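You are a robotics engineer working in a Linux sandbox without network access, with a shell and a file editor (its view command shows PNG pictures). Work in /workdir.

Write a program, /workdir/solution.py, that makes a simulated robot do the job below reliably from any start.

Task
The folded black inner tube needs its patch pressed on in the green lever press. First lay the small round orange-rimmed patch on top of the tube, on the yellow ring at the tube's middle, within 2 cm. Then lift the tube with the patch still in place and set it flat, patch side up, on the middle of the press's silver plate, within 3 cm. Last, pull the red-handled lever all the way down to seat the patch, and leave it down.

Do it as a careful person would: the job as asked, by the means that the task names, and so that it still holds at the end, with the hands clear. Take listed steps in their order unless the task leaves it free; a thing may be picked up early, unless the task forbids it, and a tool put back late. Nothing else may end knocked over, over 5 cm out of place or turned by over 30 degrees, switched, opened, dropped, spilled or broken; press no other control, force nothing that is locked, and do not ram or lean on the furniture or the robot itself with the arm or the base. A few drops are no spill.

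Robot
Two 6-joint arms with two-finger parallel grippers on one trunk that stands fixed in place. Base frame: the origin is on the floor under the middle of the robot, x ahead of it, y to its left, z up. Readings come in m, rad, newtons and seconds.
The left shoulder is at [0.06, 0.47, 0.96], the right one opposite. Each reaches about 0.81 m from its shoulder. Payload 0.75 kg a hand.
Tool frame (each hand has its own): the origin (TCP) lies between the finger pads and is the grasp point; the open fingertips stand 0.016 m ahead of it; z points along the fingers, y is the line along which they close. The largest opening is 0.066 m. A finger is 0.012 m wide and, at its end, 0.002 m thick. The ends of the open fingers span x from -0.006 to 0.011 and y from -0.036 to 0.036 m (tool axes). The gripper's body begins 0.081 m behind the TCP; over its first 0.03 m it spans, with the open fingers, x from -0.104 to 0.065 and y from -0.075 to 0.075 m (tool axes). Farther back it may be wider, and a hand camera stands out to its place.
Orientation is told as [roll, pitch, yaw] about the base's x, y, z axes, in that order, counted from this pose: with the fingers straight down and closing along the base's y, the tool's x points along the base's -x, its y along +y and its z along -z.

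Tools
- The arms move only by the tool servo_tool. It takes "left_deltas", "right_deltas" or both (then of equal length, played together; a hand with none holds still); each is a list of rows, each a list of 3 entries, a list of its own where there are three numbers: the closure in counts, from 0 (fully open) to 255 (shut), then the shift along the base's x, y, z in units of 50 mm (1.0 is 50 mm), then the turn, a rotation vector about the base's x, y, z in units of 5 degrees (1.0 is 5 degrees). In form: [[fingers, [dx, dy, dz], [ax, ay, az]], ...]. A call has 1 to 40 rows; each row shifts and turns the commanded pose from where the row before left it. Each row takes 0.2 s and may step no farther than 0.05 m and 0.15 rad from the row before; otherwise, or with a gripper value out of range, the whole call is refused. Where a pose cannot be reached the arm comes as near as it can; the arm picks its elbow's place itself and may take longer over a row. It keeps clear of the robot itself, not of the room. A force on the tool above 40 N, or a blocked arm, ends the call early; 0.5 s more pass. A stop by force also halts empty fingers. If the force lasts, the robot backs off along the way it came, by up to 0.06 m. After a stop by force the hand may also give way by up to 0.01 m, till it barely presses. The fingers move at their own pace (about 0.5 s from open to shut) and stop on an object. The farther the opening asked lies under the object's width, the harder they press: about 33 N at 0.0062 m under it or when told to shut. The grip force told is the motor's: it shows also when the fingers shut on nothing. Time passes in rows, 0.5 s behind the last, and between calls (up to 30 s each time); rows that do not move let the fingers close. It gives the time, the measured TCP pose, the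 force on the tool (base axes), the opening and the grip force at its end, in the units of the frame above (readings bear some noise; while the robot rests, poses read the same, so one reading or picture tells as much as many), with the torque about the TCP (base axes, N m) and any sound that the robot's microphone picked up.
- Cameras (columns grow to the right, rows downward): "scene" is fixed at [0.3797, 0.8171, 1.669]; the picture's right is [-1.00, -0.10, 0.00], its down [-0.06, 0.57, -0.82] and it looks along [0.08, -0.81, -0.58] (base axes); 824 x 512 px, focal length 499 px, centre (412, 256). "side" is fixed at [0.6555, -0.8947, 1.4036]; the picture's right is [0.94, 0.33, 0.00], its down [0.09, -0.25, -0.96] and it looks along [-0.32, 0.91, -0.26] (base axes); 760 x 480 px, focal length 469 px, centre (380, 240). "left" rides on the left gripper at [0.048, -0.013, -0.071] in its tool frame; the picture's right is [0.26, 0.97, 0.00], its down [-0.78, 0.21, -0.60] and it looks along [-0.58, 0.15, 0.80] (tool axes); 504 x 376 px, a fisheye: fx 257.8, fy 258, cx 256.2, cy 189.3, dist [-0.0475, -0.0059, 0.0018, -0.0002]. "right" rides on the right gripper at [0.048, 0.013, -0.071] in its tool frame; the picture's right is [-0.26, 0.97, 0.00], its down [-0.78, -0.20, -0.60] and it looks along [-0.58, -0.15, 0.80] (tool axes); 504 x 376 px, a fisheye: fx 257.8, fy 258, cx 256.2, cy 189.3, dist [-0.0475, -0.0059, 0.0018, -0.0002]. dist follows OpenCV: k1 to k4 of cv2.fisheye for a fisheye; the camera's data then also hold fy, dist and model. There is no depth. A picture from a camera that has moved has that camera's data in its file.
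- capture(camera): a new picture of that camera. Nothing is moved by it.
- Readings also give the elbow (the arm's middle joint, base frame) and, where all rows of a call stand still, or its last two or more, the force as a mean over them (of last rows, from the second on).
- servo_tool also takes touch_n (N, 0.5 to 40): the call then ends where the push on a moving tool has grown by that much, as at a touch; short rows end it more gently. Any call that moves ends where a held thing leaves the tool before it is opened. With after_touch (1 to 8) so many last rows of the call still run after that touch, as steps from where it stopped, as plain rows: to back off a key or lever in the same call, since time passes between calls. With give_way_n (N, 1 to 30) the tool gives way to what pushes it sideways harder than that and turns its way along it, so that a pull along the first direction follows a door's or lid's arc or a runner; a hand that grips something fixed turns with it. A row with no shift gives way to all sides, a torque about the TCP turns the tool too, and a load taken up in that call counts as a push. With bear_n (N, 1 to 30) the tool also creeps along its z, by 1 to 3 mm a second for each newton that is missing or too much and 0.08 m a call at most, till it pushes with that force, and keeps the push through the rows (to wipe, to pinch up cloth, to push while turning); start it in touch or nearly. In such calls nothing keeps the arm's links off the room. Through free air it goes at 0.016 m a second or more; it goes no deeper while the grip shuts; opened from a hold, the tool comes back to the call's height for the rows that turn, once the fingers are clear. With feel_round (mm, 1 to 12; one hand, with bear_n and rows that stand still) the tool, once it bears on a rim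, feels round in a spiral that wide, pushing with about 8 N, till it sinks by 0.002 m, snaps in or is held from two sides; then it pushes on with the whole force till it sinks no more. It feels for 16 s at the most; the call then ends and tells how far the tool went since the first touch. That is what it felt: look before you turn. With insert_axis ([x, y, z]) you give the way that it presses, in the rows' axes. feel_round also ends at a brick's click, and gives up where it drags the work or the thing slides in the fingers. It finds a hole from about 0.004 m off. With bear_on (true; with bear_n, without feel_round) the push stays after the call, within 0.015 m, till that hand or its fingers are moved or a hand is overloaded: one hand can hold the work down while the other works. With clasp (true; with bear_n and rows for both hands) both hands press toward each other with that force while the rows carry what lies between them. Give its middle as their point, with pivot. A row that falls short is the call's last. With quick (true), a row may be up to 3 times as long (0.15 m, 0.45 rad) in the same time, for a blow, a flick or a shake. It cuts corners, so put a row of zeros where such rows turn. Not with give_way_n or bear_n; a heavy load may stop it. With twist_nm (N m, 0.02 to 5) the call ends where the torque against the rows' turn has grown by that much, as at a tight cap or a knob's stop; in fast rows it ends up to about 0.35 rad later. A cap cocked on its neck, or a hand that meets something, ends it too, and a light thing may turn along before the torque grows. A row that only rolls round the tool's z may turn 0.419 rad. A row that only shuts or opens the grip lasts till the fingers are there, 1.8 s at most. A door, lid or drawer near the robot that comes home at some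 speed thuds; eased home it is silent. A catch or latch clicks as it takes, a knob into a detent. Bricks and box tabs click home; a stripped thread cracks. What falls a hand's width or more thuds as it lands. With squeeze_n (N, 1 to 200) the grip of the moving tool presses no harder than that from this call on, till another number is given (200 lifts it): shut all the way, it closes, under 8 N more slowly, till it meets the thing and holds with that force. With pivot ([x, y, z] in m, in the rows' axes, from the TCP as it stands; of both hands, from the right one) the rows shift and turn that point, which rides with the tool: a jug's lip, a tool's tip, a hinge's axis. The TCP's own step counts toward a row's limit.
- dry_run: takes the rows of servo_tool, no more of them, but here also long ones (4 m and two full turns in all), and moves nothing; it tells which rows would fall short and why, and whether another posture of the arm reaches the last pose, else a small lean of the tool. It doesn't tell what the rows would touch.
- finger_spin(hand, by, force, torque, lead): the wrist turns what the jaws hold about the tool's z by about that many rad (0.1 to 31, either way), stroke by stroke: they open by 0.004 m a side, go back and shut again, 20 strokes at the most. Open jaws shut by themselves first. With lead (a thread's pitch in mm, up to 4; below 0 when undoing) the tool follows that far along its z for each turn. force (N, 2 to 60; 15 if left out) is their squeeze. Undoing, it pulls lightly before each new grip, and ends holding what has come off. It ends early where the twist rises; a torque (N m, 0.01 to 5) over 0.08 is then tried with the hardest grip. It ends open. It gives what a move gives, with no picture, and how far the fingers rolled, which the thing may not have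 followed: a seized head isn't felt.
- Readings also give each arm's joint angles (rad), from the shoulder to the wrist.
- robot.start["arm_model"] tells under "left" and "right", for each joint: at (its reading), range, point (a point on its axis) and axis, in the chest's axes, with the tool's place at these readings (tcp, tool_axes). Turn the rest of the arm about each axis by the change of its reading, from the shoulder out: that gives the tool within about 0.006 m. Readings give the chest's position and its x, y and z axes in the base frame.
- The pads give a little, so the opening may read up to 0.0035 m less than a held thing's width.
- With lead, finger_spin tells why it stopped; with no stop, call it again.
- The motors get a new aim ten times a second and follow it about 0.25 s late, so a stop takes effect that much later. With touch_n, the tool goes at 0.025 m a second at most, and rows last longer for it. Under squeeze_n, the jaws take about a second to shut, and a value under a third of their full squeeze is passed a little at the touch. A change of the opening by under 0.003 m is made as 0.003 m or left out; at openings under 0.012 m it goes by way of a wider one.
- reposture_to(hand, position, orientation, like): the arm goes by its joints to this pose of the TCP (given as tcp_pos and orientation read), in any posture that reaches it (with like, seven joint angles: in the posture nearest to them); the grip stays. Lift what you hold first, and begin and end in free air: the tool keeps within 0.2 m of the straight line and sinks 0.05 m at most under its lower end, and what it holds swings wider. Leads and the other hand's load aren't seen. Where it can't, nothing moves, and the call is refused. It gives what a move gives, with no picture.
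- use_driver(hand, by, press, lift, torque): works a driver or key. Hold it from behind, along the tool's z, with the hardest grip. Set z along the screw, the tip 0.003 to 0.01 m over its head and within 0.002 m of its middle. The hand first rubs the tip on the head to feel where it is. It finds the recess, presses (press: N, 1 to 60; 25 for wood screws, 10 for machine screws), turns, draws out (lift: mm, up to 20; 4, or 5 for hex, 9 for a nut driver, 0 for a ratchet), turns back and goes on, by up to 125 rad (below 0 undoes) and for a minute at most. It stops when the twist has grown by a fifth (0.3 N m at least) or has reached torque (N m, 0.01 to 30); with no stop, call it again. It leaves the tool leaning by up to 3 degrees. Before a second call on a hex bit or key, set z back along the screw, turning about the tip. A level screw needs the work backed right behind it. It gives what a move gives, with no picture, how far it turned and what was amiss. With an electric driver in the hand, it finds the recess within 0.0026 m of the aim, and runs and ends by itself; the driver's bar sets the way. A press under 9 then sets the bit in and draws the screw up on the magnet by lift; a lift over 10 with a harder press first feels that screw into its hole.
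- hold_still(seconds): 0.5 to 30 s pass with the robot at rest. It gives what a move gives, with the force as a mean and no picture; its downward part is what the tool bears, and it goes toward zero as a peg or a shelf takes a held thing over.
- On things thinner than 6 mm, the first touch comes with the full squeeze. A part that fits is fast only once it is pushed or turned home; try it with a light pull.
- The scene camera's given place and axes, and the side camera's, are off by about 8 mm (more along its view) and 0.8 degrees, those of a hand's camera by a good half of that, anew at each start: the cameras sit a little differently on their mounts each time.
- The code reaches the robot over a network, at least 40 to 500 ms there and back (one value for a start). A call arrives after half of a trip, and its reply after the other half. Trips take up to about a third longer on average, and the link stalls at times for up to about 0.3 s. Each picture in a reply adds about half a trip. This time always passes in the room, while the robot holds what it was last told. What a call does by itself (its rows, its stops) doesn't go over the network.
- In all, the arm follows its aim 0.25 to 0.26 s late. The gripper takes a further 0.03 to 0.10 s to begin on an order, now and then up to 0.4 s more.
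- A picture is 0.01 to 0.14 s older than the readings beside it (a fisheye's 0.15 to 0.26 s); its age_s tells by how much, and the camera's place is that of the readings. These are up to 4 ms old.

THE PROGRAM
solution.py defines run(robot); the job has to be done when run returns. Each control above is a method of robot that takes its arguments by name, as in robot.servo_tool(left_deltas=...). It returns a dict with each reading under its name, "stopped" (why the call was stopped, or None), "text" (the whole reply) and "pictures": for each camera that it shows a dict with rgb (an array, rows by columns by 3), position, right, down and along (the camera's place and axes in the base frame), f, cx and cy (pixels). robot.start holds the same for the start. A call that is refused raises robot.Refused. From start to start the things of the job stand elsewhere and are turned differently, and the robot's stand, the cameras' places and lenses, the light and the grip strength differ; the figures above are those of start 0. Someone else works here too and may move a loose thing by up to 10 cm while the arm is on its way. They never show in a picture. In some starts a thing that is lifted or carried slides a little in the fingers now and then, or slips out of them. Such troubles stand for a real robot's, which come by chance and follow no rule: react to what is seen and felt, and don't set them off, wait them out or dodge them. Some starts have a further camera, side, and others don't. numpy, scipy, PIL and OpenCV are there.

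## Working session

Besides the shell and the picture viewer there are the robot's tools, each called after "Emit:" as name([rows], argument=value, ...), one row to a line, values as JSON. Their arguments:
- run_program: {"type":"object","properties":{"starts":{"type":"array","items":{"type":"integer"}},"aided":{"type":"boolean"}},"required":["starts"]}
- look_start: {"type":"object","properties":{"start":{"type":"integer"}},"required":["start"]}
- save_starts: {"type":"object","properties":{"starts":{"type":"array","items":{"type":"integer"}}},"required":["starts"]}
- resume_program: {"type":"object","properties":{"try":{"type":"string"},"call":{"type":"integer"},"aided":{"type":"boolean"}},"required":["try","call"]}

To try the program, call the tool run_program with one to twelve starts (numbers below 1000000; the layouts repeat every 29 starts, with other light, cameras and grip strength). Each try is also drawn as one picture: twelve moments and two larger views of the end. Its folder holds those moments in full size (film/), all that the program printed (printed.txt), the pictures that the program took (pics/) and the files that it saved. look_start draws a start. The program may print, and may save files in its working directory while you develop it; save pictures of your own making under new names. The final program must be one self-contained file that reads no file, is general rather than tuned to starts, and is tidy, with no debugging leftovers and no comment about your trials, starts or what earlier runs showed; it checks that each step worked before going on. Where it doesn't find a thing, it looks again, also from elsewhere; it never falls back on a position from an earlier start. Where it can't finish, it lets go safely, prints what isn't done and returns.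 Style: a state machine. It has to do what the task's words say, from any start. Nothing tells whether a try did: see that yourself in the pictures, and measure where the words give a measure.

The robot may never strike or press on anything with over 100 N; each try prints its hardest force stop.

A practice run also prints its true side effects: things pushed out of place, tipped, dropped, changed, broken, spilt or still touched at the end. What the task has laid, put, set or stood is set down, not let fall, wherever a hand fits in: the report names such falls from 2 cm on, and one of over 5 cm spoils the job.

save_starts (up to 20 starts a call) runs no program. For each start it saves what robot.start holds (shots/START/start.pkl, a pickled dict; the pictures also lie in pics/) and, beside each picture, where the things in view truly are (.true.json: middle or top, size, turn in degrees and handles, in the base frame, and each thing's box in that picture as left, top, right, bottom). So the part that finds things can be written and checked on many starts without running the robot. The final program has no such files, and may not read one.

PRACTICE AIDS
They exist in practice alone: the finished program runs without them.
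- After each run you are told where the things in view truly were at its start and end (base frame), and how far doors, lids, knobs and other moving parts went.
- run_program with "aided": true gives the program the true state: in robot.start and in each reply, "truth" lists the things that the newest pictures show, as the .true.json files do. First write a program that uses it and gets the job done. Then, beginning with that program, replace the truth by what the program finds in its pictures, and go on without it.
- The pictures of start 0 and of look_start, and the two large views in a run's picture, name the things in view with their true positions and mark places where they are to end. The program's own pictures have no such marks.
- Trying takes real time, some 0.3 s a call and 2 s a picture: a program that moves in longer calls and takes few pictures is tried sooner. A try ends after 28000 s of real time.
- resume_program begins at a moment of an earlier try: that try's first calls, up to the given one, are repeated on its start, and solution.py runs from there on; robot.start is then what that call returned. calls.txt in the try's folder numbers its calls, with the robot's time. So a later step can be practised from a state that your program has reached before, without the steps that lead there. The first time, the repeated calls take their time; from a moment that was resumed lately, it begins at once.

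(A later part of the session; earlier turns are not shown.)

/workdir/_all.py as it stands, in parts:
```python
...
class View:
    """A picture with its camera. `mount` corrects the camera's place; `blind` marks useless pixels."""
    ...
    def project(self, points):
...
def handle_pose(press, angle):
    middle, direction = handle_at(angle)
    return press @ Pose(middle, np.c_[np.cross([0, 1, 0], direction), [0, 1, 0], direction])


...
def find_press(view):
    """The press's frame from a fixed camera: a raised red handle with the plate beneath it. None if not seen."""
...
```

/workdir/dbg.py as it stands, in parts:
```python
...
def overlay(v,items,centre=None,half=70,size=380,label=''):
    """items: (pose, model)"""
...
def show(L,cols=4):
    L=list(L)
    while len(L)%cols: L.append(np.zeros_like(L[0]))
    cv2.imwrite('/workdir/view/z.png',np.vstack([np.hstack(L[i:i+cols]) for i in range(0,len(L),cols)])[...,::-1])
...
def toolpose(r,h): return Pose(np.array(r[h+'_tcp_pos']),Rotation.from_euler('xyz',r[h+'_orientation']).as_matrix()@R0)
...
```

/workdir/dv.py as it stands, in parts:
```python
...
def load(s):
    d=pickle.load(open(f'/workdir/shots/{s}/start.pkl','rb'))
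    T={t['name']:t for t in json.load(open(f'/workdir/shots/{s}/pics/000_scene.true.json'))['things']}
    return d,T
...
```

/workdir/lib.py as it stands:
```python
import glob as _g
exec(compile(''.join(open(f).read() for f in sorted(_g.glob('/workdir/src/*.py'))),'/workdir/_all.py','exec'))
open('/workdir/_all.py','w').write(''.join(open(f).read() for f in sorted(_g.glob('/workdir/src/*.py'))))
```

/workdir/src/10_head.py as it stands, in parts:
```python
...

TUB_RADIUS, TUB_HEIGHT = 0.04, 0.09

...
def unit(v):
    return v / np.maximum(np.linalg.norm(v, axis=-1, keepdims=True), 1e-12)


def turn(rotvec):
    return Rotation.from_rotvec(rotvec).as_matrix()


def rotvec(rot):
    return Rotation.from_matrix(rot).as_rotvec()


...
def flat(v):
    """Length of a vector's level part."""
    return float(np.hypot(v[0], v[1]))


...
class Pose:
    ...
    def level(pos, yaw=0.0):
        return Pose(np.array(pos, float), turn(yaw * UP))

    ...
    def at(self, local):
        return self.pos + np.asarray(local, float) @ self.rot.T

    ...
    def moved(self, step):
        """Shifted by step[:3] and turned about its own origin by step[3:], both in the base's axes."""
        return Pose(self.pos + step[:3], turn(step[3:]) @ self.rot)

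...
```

```bash
cd /workdir && cat e3.py e4.py sheet.py d3.py; ls runs runs/* | head -80; nproc; free -g
```

```text
def run(robot):
    robot=Rec(robot)
    try: go(robot)
    finally: robot.save()
def go(robot):
    a=Arm(robot,'right'); a.calibrate(robot.start['pictures']['right']); print('mount',a.mount and mm(a.mount.pos))
    P=Pose.level(np.array(robot.T['tube patch']['centre'])-[0,0,.001])
    az=bearing(P.pos-a.shoulder); tilt=np.radians(15)
    while a.stretch(tool_at(P.pos+.04*UP,grip_rotation(az,tilt)))>.95: tilt+=np.radians(1)
    print('tilt',dg(tilt)); G=grip_rotation(az,tilt); f=heading(az)
    def see(tag,reach=.05):
        nonlocal P
        q=find_patch(a.look(),P,reach)
        if q is None: print(tag,'not seen'); return
        P=q; tr=robot.T['tube patch']; F=Pose(P.pos,lean_of(P)@turn(az*UP))
        print(len(robot.log)-1,tag,'seen-true',mm(P.pos-tr['centre']+[0,0,.001]),'lean',dg(rotvec(lean_of(P))@turn(az*UP))[:2],'tips',[mm(F.local(a.pose.at(TIP+[0,s*a.opening/2,0]))) for s in(-1,1)],'readz',mm(a.tip[2]),'F',a.force.tolist(),'w',mm(a.opening),'tr',tr['centre'][2],tr['tilt'],a.stopped or '')
    def aim(h,back=0): return tool_at(P.pos+h*P.normal-back*f,lean_of(P)@G)
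    a.go(aim(.12,.05)); a.go(aim(.07,.03)); see('high',.12)
    a.go(aim(.03)); see('mid',.12)
    a.go(aim(.012),within=.002); see('low',.12)
    a.set_opening(.056)
    a.go(aim(.005),within=.001); see('low',.12)
    for i in range(4):
        t=aim(0); d=t.pos-a.pose.pos; d[2]=-.003; a.go(Pose(a.pose.pos+d,t.rot),speed=.02); see('down')
    a.set_opening(0,squeeze_n=8); see('shut')
    a.shift(.015*UP,.02); see('lift'); a.shift(.015*UP,.02); see('lift')
    robot.hold_still(seconds=5); see('wait')
    a.shift(-.02*UP,.02); see('lower'); a.set_opening(.056); see('open'); a.shift(.05*UP)
def run(robot):
    robot=Rec(robot)
    try: go(robot)
    finally: robot.save()
def go(robot):
    a=Arm(robot,'left'); a.calibrate(robot.start['pictures']['left']); print('mount',a.mount and mm(a.mount.pos))
    t=robot.T['folded inner tube']; T=Pose.level(t['centre'][:2]+[.89],np.radians(t['yaw']))
    def see(tag,reach=.05):
        nonlocal T
        q=find_tube(a.look(),T,reach); tr=robot.T['folded inner tube']
        if q is None: print(tag,'not seen',tr); return
        T=q; F=Pose(T.at(VALVE),lean_of(T)@turn(az*UP))
        print(len(robot.log)-1,tag,'s-t',mm(T.pos-(tr['centre'][:2]+[.89])),'lean',dg(rotvec(lean_of(T)))[:2],'tip',mm(F.local(a.tip)),'readz',mm(a.tip[2]),'Fz',a.force[2],'w',mm(a.opening),'tr',tr['foot_top_z'],tr['tilt'],tr['yaw'],a.stopped or '')
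    for az,tilt in np.radians([[-5,38],[-35,38],[-65,38]]):
        G=grip_rotation(az,tilt); f=heading(az)
        def aim(h,back=0): return tool_at(T.at(VALVE)+h*T.normal-back*f,lean_of(T)@G)
        print('az',dg(az))
        a.go(aim(.11,.09)); a.go(aim(.06,.03)); see('high',.12)
        a.go(aim(.025,.0)); see('mid',.12)
        a.go(aim(.003,-.003),within=.0015); see('low',.12)
        a.go(aim(.003,-.003),within=.0015); see('low',.12)
        a.set_opening(0); see('shut'); p=a.pose
        a.go(Pose(p.pos+.035*UP,p.rot),speed=.04,within=.005); see('lift')
        a.read(robot.hold_still(seconds=10)); see('wait')
        a.go(p,speed=.04); see('lower'); a.set_opening(.066); see('open'); a.go(aim(.06,.06))
import sys,cv2,numpy as np,glob,os
def sheet(files,cols=3,out='view/z.png',k=1.0):
    L=[]
    for f in files:
        im=cv2.imread(f)
        if im.shape[0]==376: im=im[::-1,::-1].copy()
        s=376*k/im.shape[0]; im=cv2.resize(im,None,fx=s,fy=s,interpolation=cv2.INTER_AREA if s<1 else cv2.INTER_CUBIC)
        W=int(504*k); H=int(376*k); o=np.zeros((H,W,3),np.uint8); x0=max(0,(im.shape[1]-W)//2); c=im[:H,x0:x0+W]; o[:c.shape[0],:c.shape[1]]=c
        cv2.putText(o,os.path.basename(f)[:-4],(4,16),0,.55,(0,255,255),2); L.append(o)
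    while len(L)%cols: L.append(np.zeros_like(L[0]))
    cv2.imwrite(out,np.vstack([np.hstack(L[i:i+cols]) for i in range(0,len(L),cols)]))
if __name__=='__main__':
    run=sys.argv[1]; cols=int(sys.argv[2]); k=float(sys.argv[3])
    fs=[]
    for pat in sys.argv[4:]: fs+=sorted(glob.glob(f'runs/{run}*/pics/{pat}.png'))
    sheet(fs,cols,k=k)
from dbg import *
import sys
L=pickle.load(open(sys.argv[1]+'/log.pkl','rb')); h=sys.argv[2]; lo,hi=int(sys.argv[3]),int(sys.argv[4])
c=toolpose(L[0][2],h)
for i,(n,k,r) in enumerate(L):
    if n=='capture' or i==0: continue
    d=np.zeros(3)
    for row in k.get(h+'_deltas',[]):
        d+=np.array(row[1])*.05; c=c.moved(np.r_[np.array(row[1])*.05,np.radians(np.array(row[2])*5)])
    m=toolpose(r,h)
    if r['stopped'] and 'measured one' in r['stopped']: c=m
    if lo<=i<=hi: print(i,n[:5],r['t'],'d',np.round(d*1e3,1),'err',np.round((m.pos-c.pos)*1e3,1),np.round(np.degrees(rotvec(m.rot@c.rot.T)),1),'z',m.pos[2],'F',r[h+'_force'],(r['stopped'] or '')[:60])
runs:
003_start4
004_start13
005_start14
005_start17
006_start14

runs/003_start4:
calls.txt
film
film.png
log.pkl
pics
printed.txt
solution.py

runs/004_start13:
calls.txt
film
film.png
log.pkl
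pics
printed.txt
solution.py

runs/005_start14:
calls.txt
film
film.png
log.pkl
pics
printed.txt
solution.py

runs/005_start17:
calls.txt
film
film.png
log.pkl
pics
printed.txt
solution.py

runs/006_start14:
calls.txt
film
film.png
log.pkl
pics
printed.txt
solution.py
2
               total        used        free      shared  buff/cache   available
Mem:               3           0           3           0           0           3
Swap:              0           0           0
```

View /workdir/start0/pics/000_scene.png

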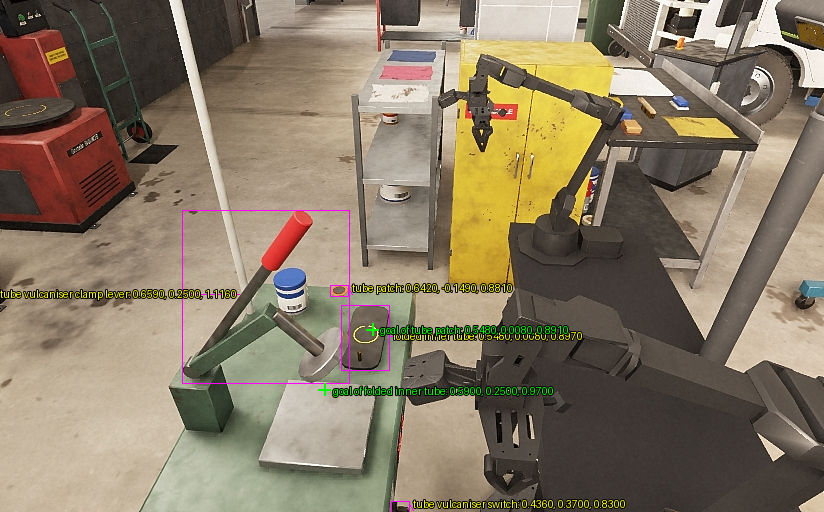

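View /workdir/start0/pics/000_side.png

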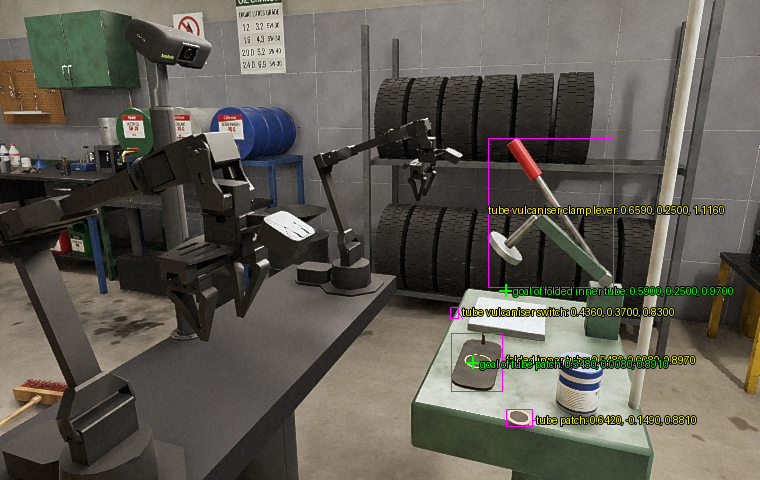

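```bash
cd /workdir && sed -i 's/TUB_RADIUS, TUB_HEIGHT = 0.04, 0.09/TUB_RADIUS, TUB_HEIGHT = 0.036, 0.09/' src/10_head.py && python3 t_scene.py; cat shots/0/pics/000_scene.true.json | head -150
```

```text
  BAD scene 2 patch [  1. -28.] [ -3. -15.] 0
scene miss {'press': [28], 'tube': [2, 6], 'patch': [35]} time 0.53
   press median [15.6  0.   0.5] max [35.4  0.   1.6]
   tube median [15.4  2.3  0.4] max [32.7 10.6  1.8]
   patch median [13.1  4.2  0. ] max [29.9 15.   0. ]
  BAD side 1 tube [ 12. -14.] [-1. 26.] 0
  BAD side 8 tube [ 2. 26.] [-2. 38.] 0
  BAD side 8 patch [ 3. 27.] [-1. 39.] 0
  BAD side 9 tube [ 4. 10.] [-2. 34.] 0
  BAD side 15 press [60.  2.] [0. 0.] -1
  BAD side 15 patch [11. -1.] [-49.  -3.] 0
  BAD side 16 tube [15. -5.] [ 0. -0.] 177
  BAD side 18 press [-15.  55.] [0. 0.] 1
  BAD side 18 tube [-12.  -2.] [  3. -56.] 1
  BAD side 18 patch [-9.  6.] [  6. -49.] 0
  BAD side 24 tube [3. 4.] [ 3. 26.] 0
  BAD side 24 patch [1. 7.] [ 1. 29.] 0
  BAD side 26 press [-14.  72.] [0. 0.] 1
  BAD side 26 tube [-12.   4.] [  2. -68.] 0
  BAD side 26 patch [-13.   5.] [  1. -67.] 0
  BAD side 33 tube [3. 3.] [ 2. 35.] 0
  BAD side 33 patch [3. 6.] [ 2. 38.] 0
  BAD side 37 press [-3. 75.] [0. 0.] 1
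  BAD side 37 tube [-1.  4.] [  2. -72.] 0
  BAD side 37 patch [-2.  5.] [  2. -70.] 0
side miss {'press': [3, 5, 6, 7, 12, 13, 14, 16, 17, 20, 22, 25, 28, 29, 31, 32, 36, 38, 39], 'tube': [10, 14, 15, 39], 'patch': [1, 9, 10, 14, 30, 39]} time 0.59
   press median [23.6  0.   0.5] max [75.3  0.   1.6]
   tube median [12.6  0.8  0.2] max [ 42.3  71.7 177.1]
   patch median [10.9  0.9  0. ] max [37.2 70.3  0. ]
{"time_s": 0.0, "things": [{"name": "tube patch", "centre": [0.642, -0.149, 0.881], "size": [0.044, 0.044, 0.002], "yaw": 62.0, "tilt": 0, "foot_top_z": [0.88, 0.882], "box": [330, 285, 348, 296]}, {"name": "folded inner tube", "centre": [0.548, 0.008, 0.897], "size": [0.2, 0.085, 0.035], "yaw": 90.0, "tilt": 0, "foot_top_z": [0.88, 0.915], "box": [341, 305, 389, 370]}, {"name": "vulcaniser plate", "top": [0.59, 0.25, 0.9], "size": [0.18, 0.18], "yaw": -90.0}, {"name": "tube vulcaniser clamp lever", "centre": [0.659, 0.25, 1.116], "handles": [[0.6, 0.25, 1.29]], "moves": "turns", "axis": [0.0, -1.0, 0.0], "pivot": [0.8, 0.25, 1.02], "now": 0.0, "shut_open": [0.0, 40.0], "box": [182, 210, 349, 383]}, {"name": "tube vulcaniser switch", "centre": [0.436, 0.37, 0.83], "handles": [[0.429, 0.37, 0.83]], "moves": "turns", "axis": [1.0, 0.0, 0.0], "pivot": [0.45, 0.37, 0.83], "now": 0.0, "shut_open": [0.0, 90.0], "box": [391, 501, 409, 512]}]}
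```

```bash
cd /workdir && cat > d6.py <<'E'
from dbg import *
from dv import load
L=[]
for s in (28,35,2,6,1,17,30,39):
    d,T=load(s); v=View(d['pictures']['scene']); PL=Pose.level(T['vulcaniser plate']['top'])
    pr=find_press(v)
    L.append(overlay(v,[(pr or PL,plate_model),(handle_pose(pr or PL,0),handle_model),(Pose.level(np.array(T['tube patch']['centre'])),patch_model)],centre=v.project(PL.at([.05,-.12,.1])),half=150,size=450,label=str(s)))
show(L)
E
python3 d6.py
```

```text
(no output)
```

View /workdir/view/z.png

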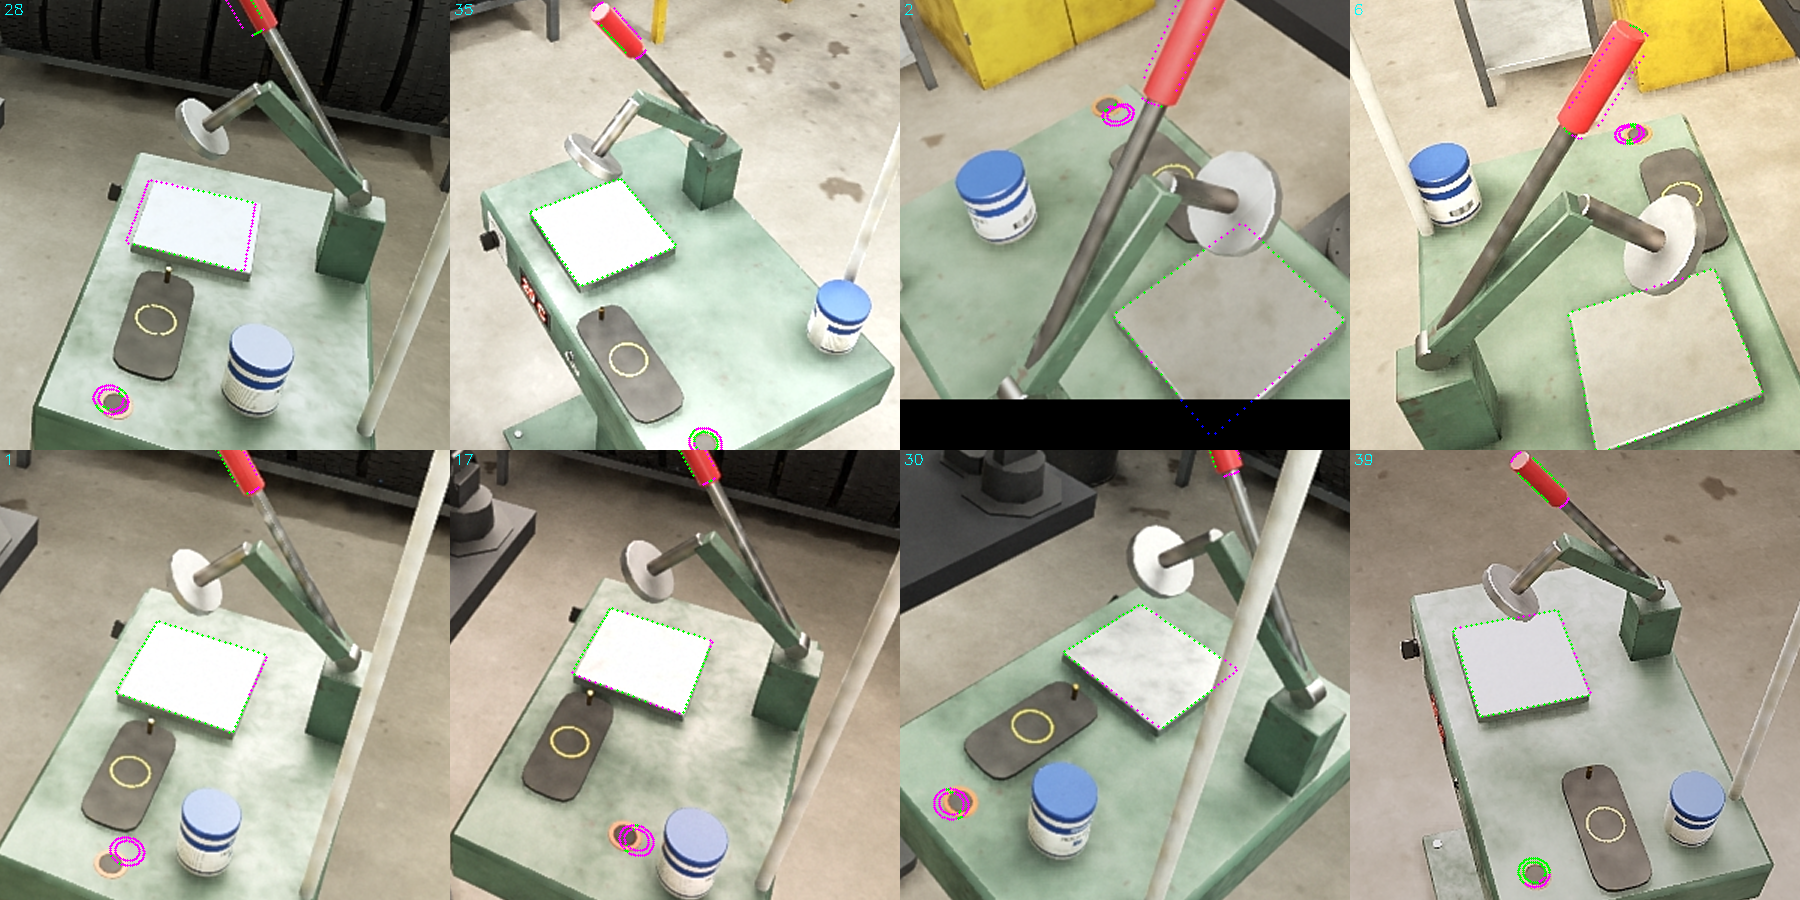

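```bash
cd /workdir && python3 - <<'E'
from dbg import *
from dv import load
d,T=load(0)
print(d.keys())
for k,v in d['arm_model']['left'].items(): print(k,v)
for s in range(29):
    d,T=load(s)
    L=np.array([.06,.47]);R=np.array([.06,-.47])
    pa=np.array(T['tube patch']['centre'][:2]);tu=np.array(T['folded inner tube']['centre'][:2]);pl=np.array(T['vulcaniser plate']['top'][:2])
    print(s,'plate',pl,'tube',np.round(tu-pl,2),'patch',np.round(pa-pl,2),'R pa %.2f ring %.2f | L pa %.2f ring %.2f valve %.2f plate %.2f'%(flat(pa-R),flat(tu-R),flat(pa-L),flat(tu-L),flat(tu+[0,.08]-L),flat(pl-L)), np.round(d['chest position'],3), np.round(d['pictures']['scene']['position'],2))
E
cat e2.py | tail -40; cat runs/004_start13/printed.txt | tail -30
```

```text
dict_keys(['stopped', 'text', 't', 'left_tcp_pos', 'left_orientation', 'left_force', 'left_torque', 'left_gripper_width', 'left_gripper_force', 'left_joint angles', 'left_elbow', 'right_tcp_pos', 'right_orientation', 'right_force', 'right_torque', 'right_gripper_width', 'right_gripper_force', 'right_joint angles', 'right_elbow', 'chest position', 'chest axes', 'pictures', 'arm_model'])
at [0.00262, -0.33528, 0.0, 1.58371, -0.00192, 1.90014, 0.00279]
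range [[-3.05433, 3.05433], [-1.81514, 1.22173], [0.0, 0.0], [0.03491, 3.10669], [-3.05433, 3.05433], [-1.8326, 2.19911], [-3.05433, 3.05433]]
point [[0.06, 0.47, -0.0481], [0.06, 0.47, 0.0], [0.06, 0.47, 0.0], [0.0175, 0.4701, 0.3029], [0.2072, 0.4696, 0.3663], [0.3021, 0.4694, 0.3979], [0.3013, 0.4696, 0.2932]]
axis [[0.0, 0.0, -1.0], [0.0025, 1.0, 0.0], [0.0, 0.0, 0.0], [0.0025, 1.0, 0.0], [-0.9485, 0.0024, -0.3168], [0.0019, 1.0, 0.0018], [0.007, -0.0018, 1.0]]
slides [False, False, False, False, False, False, False]
tcp [0.3007, 0.4697, 0.1982]
tool_axes [[-1.0, -0.0017, 0.0062], [-0.0017, 1.0, 0.0018], [-0.0062, 0.0018, -1.0]]
0 plate [0.59 0.25] tube [-0.04 -0.24] patch [ 0.05 -0.4 ] R pa 0.66 ring 0.68 | L pa 0.85 ring 0.67 valve 0.62 plate 0.57 [ 0.   -0.    0.96] [0.38 0.82 1.67]
1 plate [0.59 0.25] tube [-0.02 -0.21] patch [ 0.01 -0.36] R pa 0.64 ring 0.72 | L pa 0.79 ring 0.67 valve 0.62 plate 0.57 [-0.    0.    0.96] [ 0.82 -0.94  2.02]
2 plate [0.64 0.3 ] tube [-0.07 -0.21] patch [-0.09 -0.39] R pa 0.62 ring 0.76 | L pa 0.75 ring 0.64 valve 0.59 plate 0.60 [0.   0.   0.96] [0.91 0.73 1.69]
3 plate [0.44 0.2 ] tube [ 0.04 -0.28] patch [-0.12 -0.3 ] R pa 0.46 ring 0.57 | L pa 0.62 ring 0.69 valve 0.63 plate 0.47 [ 0.   -0.    0.96] [ 0.29 -0.62  1.88]
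4 plate [0.54 0.2 ] tube [-0.06 -0.21] patch [ 0.06 -0.25] R pa 0.68 ring 0.63 | L pa 0.75 ring 0.64 valve 0.58 plate 0.55 [-0.    0.    0.96] [ 0.52 -0.58  1.92]
5 plate [0.59 0.25] tube [-0.03 -0.25] patch [-0.1  -0.27] R pa 0.62 ring 0.69 | L pa 0.65 ring 0.69 valve 0.64 plate 0.57 [0.   0.   0.96] [ 0.21 -0.6   1.89]
6 plate [0.59 0.25] tube [-0.08 -0.23] patch [-0.06 -0.39] R pa 0.58 ring 0.66 | L pa 0.77 ring 0.63 valve 0.58 plate 0.57 [0.   0.   0.96] [0.64 0.79 1.69]
7 plate [0.54 0.2 ] tube [-0.02 -0.26] patch [-0.1 -0.4] R pa 0.46 ring 0.62 | L pa 0.77 ring 0.71 valve 0.65 plate 0.55 [-0.   -0.    0.96] [ 0.27 -0.66  1.84]
8 plate [0.64 0.25] tube [-0.08 -0.21] patch [-0.05 -0.39] R pa 0.62 ring 0.71 | L pa 0.81 ring 0.66 valve 0.61 plate 0.62 [-0.   -0.    0.96] [ 1.12 -0.56  1.68]
9 plate [0.64 0.25] tube [-0.05 -0.21] patch [-0.01 -0.39] R pa 0.66 ring 0.73 | L pa 0.84 ring 0.68 valve 0.63 plate 0.62 [ 0.   -0.    0.96] [ 0.8  -0.63  1.87]
10 plate [0.59 0.25] tube [ 0.04 -0.3 ] patch [-0.07 -0.35] R pa 0.59 ring 0.71 | L pa 0.73 ring 0.78 valve 0.73 plate 0.57 [-0.    0.    0.96] [ 0.75 -0.48  1.96]
11 plate [0.59 0.3 ] tube [-0.   -0.22] patch [ 0.03 -0.37] R pa 0.69 ring 0.76 | L pa 0.78 ring 0.66 valve 0.61 plate 0.56 [-0.   -0.    0.96] [ 0.16 -0.67  1.8 ]
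12 plate [0.54 0.3 ] tube [-0.11 -0.24] patch [-0.01 -0.38] R pa 0.61 ring 0.65 | L pa 0.72 ring 0.55 valve 0.49 plate 0.51 [ 0.   -0.    0.96] [ 0.65 -0.6   1.9 ]
13 plate [0.59 0.3 ] tube [-0.1  -0.24] patch [-0.   -0.37] R pa 0.66 ring 0.68 | L pa 0.75 ring 0.59 valve 0.54 plate 0.56 [-0.    0.    0.96] [ 1.01 -0.57  1.71]
14 plate [0.44 0.2 ] tube [-0.09 -0.21] patch [-0.05 -0.35] R pa 0.46 ring 0.55 | L pa 0.71 ring 0.56 valve 0.50 plate 0.47 [ 0.   -0.    0.96] [ 0.85 -0.75  2.06]
15 plate [0.54 0.2 ] tube [-0.05 -0.23] patch [ 0.09 -0.35] R pa 0.65 ring 0.62 | L pa 0.84 ring 0.66 valve 0.60 plate 0.55 [-0.   -0.    0.96] [ 0.63 -0.52  1.94]
16 plate [0.44 0.2 ] tube [-0.1  -0.28] patch [ 0.02 -0.36] R pa 0.50 ring 0.48 | L pa 0.74 ring 0.61 valve 0.54 plate 0.47 [ 0.   -0.    0.96] [ 0.2  -0.59  1.9 ]
17 plate [0.54 0.2 ] tube [-0.05 -0.21] patch [ 0.07 -0.31] R pa 0.66 ring 0.63 | L pa 0.80 ring 0.64 valve 0.59 plate 0.55 [-0.   -0.    0.96] [ 0.68 -0.69  1.76]
18 plate [0.64 0.3 ] tube [-0.04 -0.19] patch [-0.02 -0.4 ] R pa 0.67 ring 0.79 | L pa 0.79 ring 0.65 valve 0.61 plate 0.60 [-0.    0.    0.96] [ 0.89 -0.48  1.95]
19 plate [0.64 0.3 ] tube [-0.05 -0.2 ] patch [-0.07 -0.35] R pa 0.66 ring 0.78 | L pa 0.73 ring 0.64 valve 0.60 plate 0.60 [-0.    0.    0.96] [ 0.98 -0.85  2.08]
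20 plate [0.54 0.2 ] tube [ 0.02 -0.29] patch [-0.09 -0.37] R pa 0.49 ring 0.63 | L pa 0.75 ring 0.75 valve 0.69 plate 0.55 [-0.   -0.    0.96] [ 0.96 -0.57  1.68]
21 plate [0.64 0.3 ] tube [ 0.  -0.2] patch [-0.01 -0.4 ] R pa 0.68 ring 0.81 | L pa 0.80 ring 0.69 valve 0.65 plate 0.60 [ 0.   -0.    0.96] [ 0.58 -0.77  1.77]
22 plate [0.59 0.3 ] tube [-0.06 -0.21] patch [-0.11 -0.4 ] R pa 0.56 ring 0.73 | L pa 0.71 ring 0.61 valve 0.56 plate 0.56 [-0.    0.    0.96] [ 1.2  -0.81  1.89]
23 plate [0.44 0.2 ] tube [ 0.11 -0.23] patch [-0.08 -0.36] R pa 0.43 ring 0.66 | L pa 0.69 ring 0.70 valve 0.64 plate 0.47 [-0.   -0.    0.96] [ 0.01 -0.62  1.8 ]
24 plate [0.59 0.35] tube [-0.04 -0.27] patch [-0.11 -0.4 ] R pa 0.60 ring 0.74 | L pa 0.67 ring 0.63 valve 0.58 plate 0.54 [0.   0.   0.96] [ 0.64 -0.62  1.95]
25 plate [0.59 0.25] tube [ 0.02 -0.27] patch [-0.07 -0.37] R pa 0.57 ring 0.71 | L pa 0.75 ring 0.73 valve 0.68 plate 0.57 [0.   0.   0.96] [ 0.51 -0.56  1.96]
26 plate [0.54 0.2 ] tube [-0.05 -0.24] patch [-0.  -0.4] R pa 0.55 ring 0.61 | L pa 0.82 ring 0.67 valve 0.61 plate 0.55 [-0.   -0.    0.96] [ 0.97 -0.82  2.01]
27 plate [0.54 0.2 ] tube [-0.   -0.25] patch [-0.09 -0.29] R pa 0.55 ring 0.64 | L pa 0.68 ring 0.70 valve 0.65 plate 0.55 [0.   0.   0.96] [ 0.75 -0.66  1.76]
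28 plate [0.64 0.25] tube [-0.02 -0.22] patch [-0.04 -0.38] R pa 0.64 ring 0.75 | L pa 0.80 ring 0.71 valve 0.66 plate 0.62 [ 0.   -0.    0.96] [ 0.69 -0.8   1.71]
def run(robot):
    x=X(robot); h='left'
    def valve():
        t=x.T['folded inner tube']; a=np.radians(t['yaw']); return np.array([t['centre'][0]+.08*np.cos(a),t['centre'][1]+.08*np.sin(a),.89])
    az=np.radians(-25); R=tool_rot(az,np.radians(42)); f=np.array([np.cos(az),np.sin(az),0])
    V=valve()
    x.move('high',h,[.33,.2,1.08],R)
    settle(x,'high',h,V+[0,0,.12]-.06*f); x.cap('c1',h)
    settle(x,'mid',h,V+[0,0,.06]-.02*f); x.cap('c2',h); tube_str(x)
    V=valve()
    settle(x,'low',h,V+[0,0,.025]); x.cap('c3',h); tube_str(x)
    x.move('shut',h,g=255); x.cap('c4',h); tube_str(x)
    p=x.cmd[h][0]
    x.move('lift',h,p+[0,0,.05],step=.01); x.cap('c5',h); x.cap('s',h,'scene'); tube_str(x)
    for i in range(2):
        robot.hold_still(seconds=4); x.cap('c5',h); tube_str(x)
    x.move('down',h,p,step=.01); x.move('open',h,g=0); x.move('up',h,p+[0,0,.08]-.08*f); x.cap('c6',h); tube_str(x)
    L=x.T['tube vulcaniser clamp lever']; H=np.array(L['handles'][0]); O=np.array(L['pivot'])
    R=tool_rot(np.radians(-10),np.radians(80))
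    x.move('back',h,[H[0]-.17,H[1]-.03,1.05]); x.move('pre',h,H-.12*R[:,2],R); x.cap('c7',h)
    settle(x,'at',h,H); x.cap('c8',h); x.move('shut',h,g=255); x.cap('c9',h); tube_str(x)
    p0=x.cmd[h][0]
    for a in (8,16,24,32,37,41,44):
        Q=Rot.from_euler('y',-np.radians(a)).as_matrix()
        r=x.move('arc%d'%a,h,O+Q@(p0-O),step=.015); x.cap('s',h); tube_str(x)
        if r['stopped']: break
    x.move('open',h,g=0); x.move('away',h,x.cmd[h][0]-.08*R[:,2]); robot.hold_still(seconds=2); x.cap('s',h,'scene'); tube_str(x)
    x.save()
    tube [0.483, 0.057, 0.897] 90.0 0 [0.88, 0.915] patch [0.589, -0.068, 0.881] 0 lever 0.0
    tube [0.483, 0.057, 0.897] 90.0 0 [0.88, 0.915] patch [0.589, -0.068, 0.881] 0 lever 0.0
    tube [0.483, 0.057, 0.897] 90.0 0 [0.88, 0.915] patch [0.589, -0.068, 0.881] 0 lever 0.0
down t 27.8 pos [0.4926 0.1353 0.9223] err [ 0.6 -1.8  3. ] rot [-0.2 -0.9 -0.3] F [0.2, -1.6, 16.6] w 0.0 24.4  []
open t 29.1 pos [0.4879 0.1274 0.9216] err [-4.1 -9.7  2.3] rot [-0.  -1.3 -2.1] F [-1.0, -3.9, 15.0] w 0.0651 0.1  []
up t 30.6 pos [0.4196 0.1727 0.9694] err [  0.1   1.8 -29.9] rot [2.2 1.8 0.1] F [10.5, -9.5, -2.1] w 0.066 0.0  []
    tube [0.477, 0.103, 0.897] 95.0 0 [0.88, 0.915] patch [0.589, -0.068, 0.881] 0 lever 0.0
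back t 32.6 pos [0.4298 0.2703 1.0242] err [ -0.2   0.3 -25.8] rot [ 1.8  1.9 -0.3] F [10.6, -7.2, -0.5] w 0.066 0.0  []
pre t 35.4 pos [0.4838 0.322  1.2882] err [  0.2   1.5 -22.6] rot [ 1.1  2.3 -0. ] F [-9.4, 3.4, -8.3] w 0.066 0.0  []
at t 37.5 pos [0.6038 0.2984 1.2705] err [ -1.5   0.8 -24. ] rot [1.  2.3 0. ] F [-14.0, 5.3, -8.5] w 0.066 0.1  []
at t 38.4 pos [0.601  0.2996 1.2916] err [ -0.5   0.4 -22.4] rot [ 0.9  1.9 -0.1] F [-15.5, 5.7, -11.1] w 0.066 0.0  []
shut t 39.9 pos [0.6022 0.3031 1.2925] err [  0.7   3.9 -21.5] rot [1.2 1.9 0.4] F [-12.8, 5.6, -2.9] w 0.0283 33.2  []
    tube [0.477, 0.103, 0.897] 95.0 0 [0.88, 0.915] patch [0.589, -0.068, 0.881] 0 lever -0.0
arc8 t 41.8 pos [0.5679 0.3055 1.2652] err [  5.4   6.3 -18.3] rot [3.7 0.8 0.2] F [14.5, -4.8, 12.4] w 0.0283 33.1  []
    tube [0.477, 0.103, 0.897] 95.0 0 [0.88, 0.915] patch [0.589, -0.068, 0.881] 0 lever 7.8
arc16 t 43.8 pos [0.5345 0.3074 1.23  ] err [  6.4   8.2 -17.9] rot [5.8 0.4 0.3] F [16.5, -3.4, 11.4] w 0.0288 32.8  []
    tube [0.477, 0.103, 0.897] 95.0 0 [0.88, 0.915] patch [0.589, -0.068, 0.881] 0 lever 16.5
arc24 t 45.7 pos [0.5066 0.3101 1.1909] err [  7.5  10.9 -16.9] rot [6.9 0.3 0.5] F [20.0, -2.3, 8.6] w 0.0304 33.3  []
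    tube [0.477, 0.103, 0.897] 95.0 0 [0.88, 0.915] patch [0.589, -0.068, 0.881] 0 lever 24.6
arc32 t 47.6 pos [0.4834 0.31   1.1454] err [  7.5  10.8 -18.7] rot [4.7 0.9 1.3] F [22.2, -4.0, 6.6] w 0.032 32.7  []
    tube [0.477, 0.103, 0.897] 95.0 0 [0.88, 0.915] patch [0.589, -0.068, 0.881] 0 lever 32.6
arc37 t 49.3 pos [0.4697 0.3074 1.1115] err [  5.2   8.2 -23.8] rot [2.7 2.2 1.1] F [17.8, -2.6, 0.2] w 0.0306 33.0  []
    tube [0.477, 0.103, 0.897] 95.0 0 [0.88, 0.915] patch [0.589, -0.068, 0.881] 0 lever 38.3
arc41 t 50.7 pos [0.4558 0.3024 1.0836] err [ -1.5   3.2 -28.1] rot [0.6 3.2 0.3] F [-4.1, 4.6, -2.4] w 0.0 24.7  []
    tube [0.477, 0.103, 0.897] 95.0 0 [0.88, 0.915] patch [0.589, -0.068, 0.881] 0 lever 40.0
arc44 t 52.1 pos [0.4557 0.3023 1.0836] err [  2.7   3.1 -10. ] rot [0.3 3.1 0.3] F [-1.0, 1.0, 3.7] w 0.0 24.9 stopped in row 1 (left hand): the held thing left the tool; the commanded pose is now the measured one []
    tube [0.477, 0.103, 0.897] 95.0 0 [0.88, 0.915] patch [0.589, -0.068, 0.881] 0 lever 40.0
open t 53.8 pos [0.4555 0.3031 1.0824] err [  2.5   3.9 -11.2] rot [0.6 3.5 0.6] F [-0.4, -1.1, -2.5] w 0.066 0.1  []
away t 55.2 pos [0.3822 0.3153 1.0972] err [  6.8   2.4 -10.3] rot [0.8 3.3 0.4] F [10.8, -5.2, 2.2] w 0.066 0.0  []
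    tube [0.477, 0.103, 0.897] 95.0 0 [0.88, 0.915] patch [0.589, -0.068, 0.881] 0 lever 40.0
```

```bash
cd /workdir && cat > d7.py <<'E'
from dbg import *
import sys
def jac(model,q):
    R=np.eye(3);t=np.zeros(3);A=[];P=[]
    for i in range(7):
        if i==2: continue
        a=R@np.array(model['axis'][i]);p=R@np.array(model['point'][i])+t
        A.append(a);P.append(p)
        Q=turn(unit(a)*(q[i]-model['at'][i])); R=Q@R; t=Q@(t-p)+p
    tcp=R@np.array(model['tcp'])+t
    return np.array([np.r_[np.cross(a,tcp-p),a] for a,p in zip(A,P)]).T,tcp
if __name__=='__main__':
  L=pickle.load(open(sys.argv[1]+'/log.pkl','rb')); h=sys.argv[2]
  M=L[0][2]['arm_model'][h]
  c=toolpose(L[0][2],h); q0=np.delete(L[0][2][h+'_joint angles'],2); qc0=q0
  for i,(n,k,r) in enumerate(L):
    if n=='capture' or i==0: continue
    for row in k.get(h+'_deltas',[]): c=c.moved(np.r_[np.array(row[1])*.05,np.radians(np.array(row[2])*5)])
    m=toolpose(r,h)
    if r['stopped']: print(r['stopped']); c=m
    J,tcp=jac(M,r[h+'_joint angles']); e=np.linalg.solve(J,np.r_[m.pos-c.pos,rotvec(m.rot@c.rot.T)])
    q=np.delete(r[h+'_joint angles'],2); qc=q-e
    print('%3d'%i,n[:4],'dcmd',' '.join('%6.0f'%x for x in (qc-qc0)*1e3),'| dq',' '.join('%6.0f'%x for x in (q-q0)*1e3),'| err',' '.join('%5.0f'%x for x in e*1e3),'| z %.3f'%m.pos[2]); q0=q;qc0=qc
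E
python3 d7.py runs/005_start17 right; python3 d7.py runs/006_start14 left | head -40
```

```text
  1 serv dcmd    574    869   -551     -1   -866     -4 | dq    574    864   -527      0   -870     -5 | err     0    -5    24     1    -4    -1 | z 1.013
  2 serv dcmd     -0    103    -24     -2    -90      2 | dq      0    105    -28     -4    -85      0 | err     0    -3    20    -2     0    -3 | z 0.969
  4 serv dcmd     -7    159   -151     22     -1     -8 | dq     -2    150   -131     19    -21      0 | err     5   -12    40    -5   -20     5 | z 0.926
  6 serv dcmd     -3     24     10      4    -23     -7 | dq     -5     26     -3     13    -17    -11 | err     3   -10    27     3   -14     1 | z 0.912
  7 serv dcmd      2     -0     11     -8     -4      2 | dq      0      2      1     -9      0      0 | err     2    -8    17     2   -10    -1 | z 0.911
  8 serv dcmd      2     -3     12     -1     -7      2 | dq      0      0     18     -2    -11      0 | err     0    -4    23     1   -14    -3 | z 0.905
  9 serv dcmd      1     -3     -6      1      5      3 | dq      0      0      0      0      4      2 | err    -1    -1    29    -0   -15    -4 | z 0.904
 11 serv dcmd      0      3     -2     -1      2      2 | dq      0      2      0      4      3      2 | err    -1    -2    31     4   -14    -4 | z 0.904
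 12 serv dcmd     -2      3      4      1    -23     -2 | dq      0      0     -2     -2     -9      0 | err     1    -5    24     1    -0    -2 | z 0.905
 13 serv dcmd     -2      4      6      6    -12     -6 | dq      0      0      4      5    -22     -2 | err     3    -9    22     0   -10     2 | z 0.906
 14 serv dcmd     -2      2      6      0      7     -5 | dq      0      3      3      0      3     -4 | err     5    -8    19     0   -14     4 | z 0.902
 15 serv dcmd     -2     -0      2     -0      4     -1 | dq     -2      0     11      0     -2     -3 | err     5    -7    29     1   -20     1 | z 0.898
 17 serv dcmd     -1      3      3      4     -9      0 | dq      0      2      0      0      0      0 | err     5    -9    25    -3   -11     1 | z 0.897
 19 serv dcmd     -1      2      9     10    -20     -2 | dq      0      0      5      4    -19      2 | err     7   -11    22    -9   -10     5 | z 0.896
 21 serv dcmd      1      6     -4     -1      6     -1 | dq     -1      0      0      7      0     -4 | err     4   -17    25    -1   -16     2 | z 0.896
 23 serv dcmd      0      6     -6     -7      6      0 | dq     -2      0     -2      0      2     -2 | err     2   -23    29     6   -21     0 | z 0.897
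 25 serv dcmd      1      1     -0     -1     -1      2 | dq     -2      2     -2     -4      0     -1 | err    -0   -22    27     2   -20    -3 | z 0.896
 27 serv dcmd     -0    -12    -28     -1     41      2 | dq      0      1    -14      0     37      1 | err    -0    -9    41     3   -24    -4 | z 0.898
 29 serv dcmd     -1    -10    -32     -0     40      0 | dq      0      0    -36     -2     43      2 | err     0     2    37     2   -21    -2 | z 0.907
 31 hold dcmd      0      2     -0     -1      2      3 | dq      0      2     -4      0      2      0 | err    -0     2    34     3   -21    -5 | z 0.908
 33 serv dcmd     -1     10     43      0    -58     -3 | dq      0     -2     33      0    -49      0 | err     0   -10    24     3   -12    -3 | z 0.899
 35 serv dcmd      2      3     -1      2      1     -2 | dq      2      2      4     -1      2      0 | err     0   -11    29    -0   -11    -1 | z 0.898
 37 serv dcmd     -0    -22   -126     -3    150      5 | dq      0      2   -122     -4    145      4 | err     1    12    33    -1   -16    -2 | z 0.931
  1 serv dcmd   1363    471     97   -685   -704   1490 | dq   1366    466    113   -688   -691   1492 | err     3    -5    16    -3    13     2 | z 1.016
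  2 serv dcmd   -143    121     -4    -28   -196    -23 | dq   -136    126     -7    -28   -192    -17 | err    10    -0    13    -3    17     7 | z 0.967
  4 serv dcmd    -89     69     20    -29   -109    -14 | dq    -92     71     10    -38   -123     -2 | err     7     2     3   -12     2    19 | z 0.935
  6 serv dcmd     -7     41     27    -19    -35     31 | dq     -4     39     30    -24    -38     31 | err     9    -0     6   -16    -1    19 | z 0.909
  8 serv dcmd     -3      1     -2      2     -0      1 | dq      0      2     -2      3      3     -9 | err    12     0     6   -16     3     9 | z 0.909
 10 serv dcmd      0     -1      2     -2     -0      1 | dq     -3      3     -1      0      2      2 | err     9     4     4   -14     5     9 | z 0.908
 12 serv dcmd     -1    -51    -51     56     77    -87 | dq     -2     -9    -44     59     80    -92 | err     8    46    10   -11     9     4 | z 0.920
 13 serv dcmd      2    -38    -10     -3     -4      5 | dq      0    -36    -12      0     -3      1 | err     6    48     8    -7     9    -0 | z 0.942
 15 hold dcmd     -1     -0      1      1     -5     -1 | dq      0     -6     -5     -1     -4      2 | err     7    43     2    -9    10     3 | z 0.946
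 17 serv dcmd      2     47     66    -62    -76     93 | dq      0      4     66    -60    -76     91 | err     6    -0     2    -7    10     1 | z 0.928
 19 serv dcmd      0      2     -2      2      1     -0 | dq      0      2      0      2      8     -5 | err     5    -1     4    -7    16    -4 | z 0.928
 21 serv dcmd    136   -125     36     55    165     17 | dq    133    -93     28     54    158     22 | err     3    32    -4    -8    10     1 | z 0.955
 22 serv dcmd   -142   -378    246    302   -261   -778 | dq   -126   -396    256    290   -264   -754 | err    18    13     5   -20     7    26 | z 1.021
 23 serv dcmd    -88    233    -72    -47   -177     -4 | dq   -101    213    -56    -40   -180    -14 | err     6    -7    21   -13     3    16 | z 0.969
 25 serv dcmd    -27    153    -69    -20    -67     14 | dq    -23    150    -64    -39    -73     32 | err     9    -9    26   -32    -3    34 | z 0.930
 27 serv dcmd     -5     50      9    -31    -49     35 | dq    -12     51     -2    -12    -44     12 | err     3    -9    16   -13     3    10 | z 0.910
 28 serv dcmd      7     -0     11    -27     -4     33 | dq      2      0      0    -16     -3     23 | err    -2    -8     5    -2     3     0 | z 0.911
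 29 serv dcmd      5     -0     10     -8     -2      6 | dq      7      1     12    -34     -9     31 | err    -1    -7     7   -28    -3    25 | z 0.908
 31 serv dcmd    -11     -1    -19     87     28    -85 | dq     -4      0    -10     90     28    -91 | err     6    -7    15   -25    -3    19 | z 0.905
 32 serv dcmd     -7      2     -9     -2     -1      7 | dq     -7      2     -4      7     -2      4 | err     6    -6    21   -16    -3    16 | z 0.907
 33 serv dcmd     -1     -2     -3     -7     -1     -2 | dq     -2      0     -3    -17      0     10 | err     5    -4    21   -26    -3    28 | z 0.908
 35 serv dcmd      2     -0     -2     -2      1      5 | dq      2      0     -4      2      5     -5 | err     5    -4    19   -22     1    19 | z 0.909
 37 serv dcmd     -1    -56    -49     73     95    -86 | dq     -2    -17    -45     80     89    -96 | err     4    35    22   -15    -5     9 | z 0.924
 38 serv dcmd      0    -36     -9      1      7     -1 | dq      0    -34    -10     -2     13      4 | err     3    36    21   -18     1    14 | z 0.943
 40 hold dcmd      0      1     -0     -0     -2      1 | dq      0     -5     -6      0     -2      0 | err     3    30    15   -18     1    13 | z 0.948
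 42 serv dcmd      1     53     67    -78   -104     91 | dq      0     21     54    -75   -101     89 | err     3    -2     3   -15     4    10 | z 0.929
 44 serv dcmd      1     -1     -0     -1      3      3 | dq      0      0      2    -14      5     10 | err     2    -1     5   -27     6    18 | z 0.928
 46 serv dcmd     80   -218    149      3    112     36 | dq     84   -190    149      5     99     46 | err     6    27     5   -26    -7    27 | z 0.953
 47 serv dcmd   -343   -178    -12    857    156  -1395 | dq   -345   -185      3    887    152  -1423 | err     4    20    20     4   -11    -1 | z 1.012
stopped in row 4 (left hand): the force on the tool passed its limit at 48 N (the readings are from after the stop); the commanded pose is now the measured one
 48 serv dcmd     35     60     -6     -8    -91    104 | dq     31     40    -26    -12    -80    105 | err    -0     0    -0    -0     0    -0 | z 1.013
stopped in row 3 (left hand): the force on the tool passed its limit at 48 N (the readings are from after the stop); the commanded pose is now the measured one
 50 serv dcmd     23     54      0     12    -61    -32 | dq     23     54      0     12    -61    -32 | err    -0     0     0     0     0    -0 | z 0.996
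 52 serv dcmd     60    292    -78     98   -169   -132 | dq     45    225    -46     99   -154    -89 | err   -15   -67    32     1    15    43 | z 0.929
 53 serv dcmd     15     70    -41    -11     -8    -31 | dq     14     65    -29     -1    -15    -34 | err   -15   -72    44    10     8    40 | z 0.910
 55 serv dcmd      0      4     -6     -3      3     -5 | dq      0      7     -9     -2      3    -11 | err   -16   -69    40    11     7    34 | z 0.910
 57 serv dcmd      1     -0      1     -1     -2      4 | dq      0      0     -2      3      0     -3 | err   -16   -68    38    15     9    27 | z 0.910
 59 serv dcmd     -2    -61    -47    -86     97     96 | dq      0    -18    -54    -90     94    101 | err   -15   -25    30    11     6    32 | z 0.927
 60 serv dcmd     -3    -39      4      6      4     -8 | dq     -2    -40     -1      7      9     -7 | err   -14   -25    26    12    11    34 | z 0.947
 62 hold dcmd      1      0      0     -1      1      2 | dq      0     -5     -2      1      0      0 | err   -15   -31    23    14    10    32 | z 0.951
```

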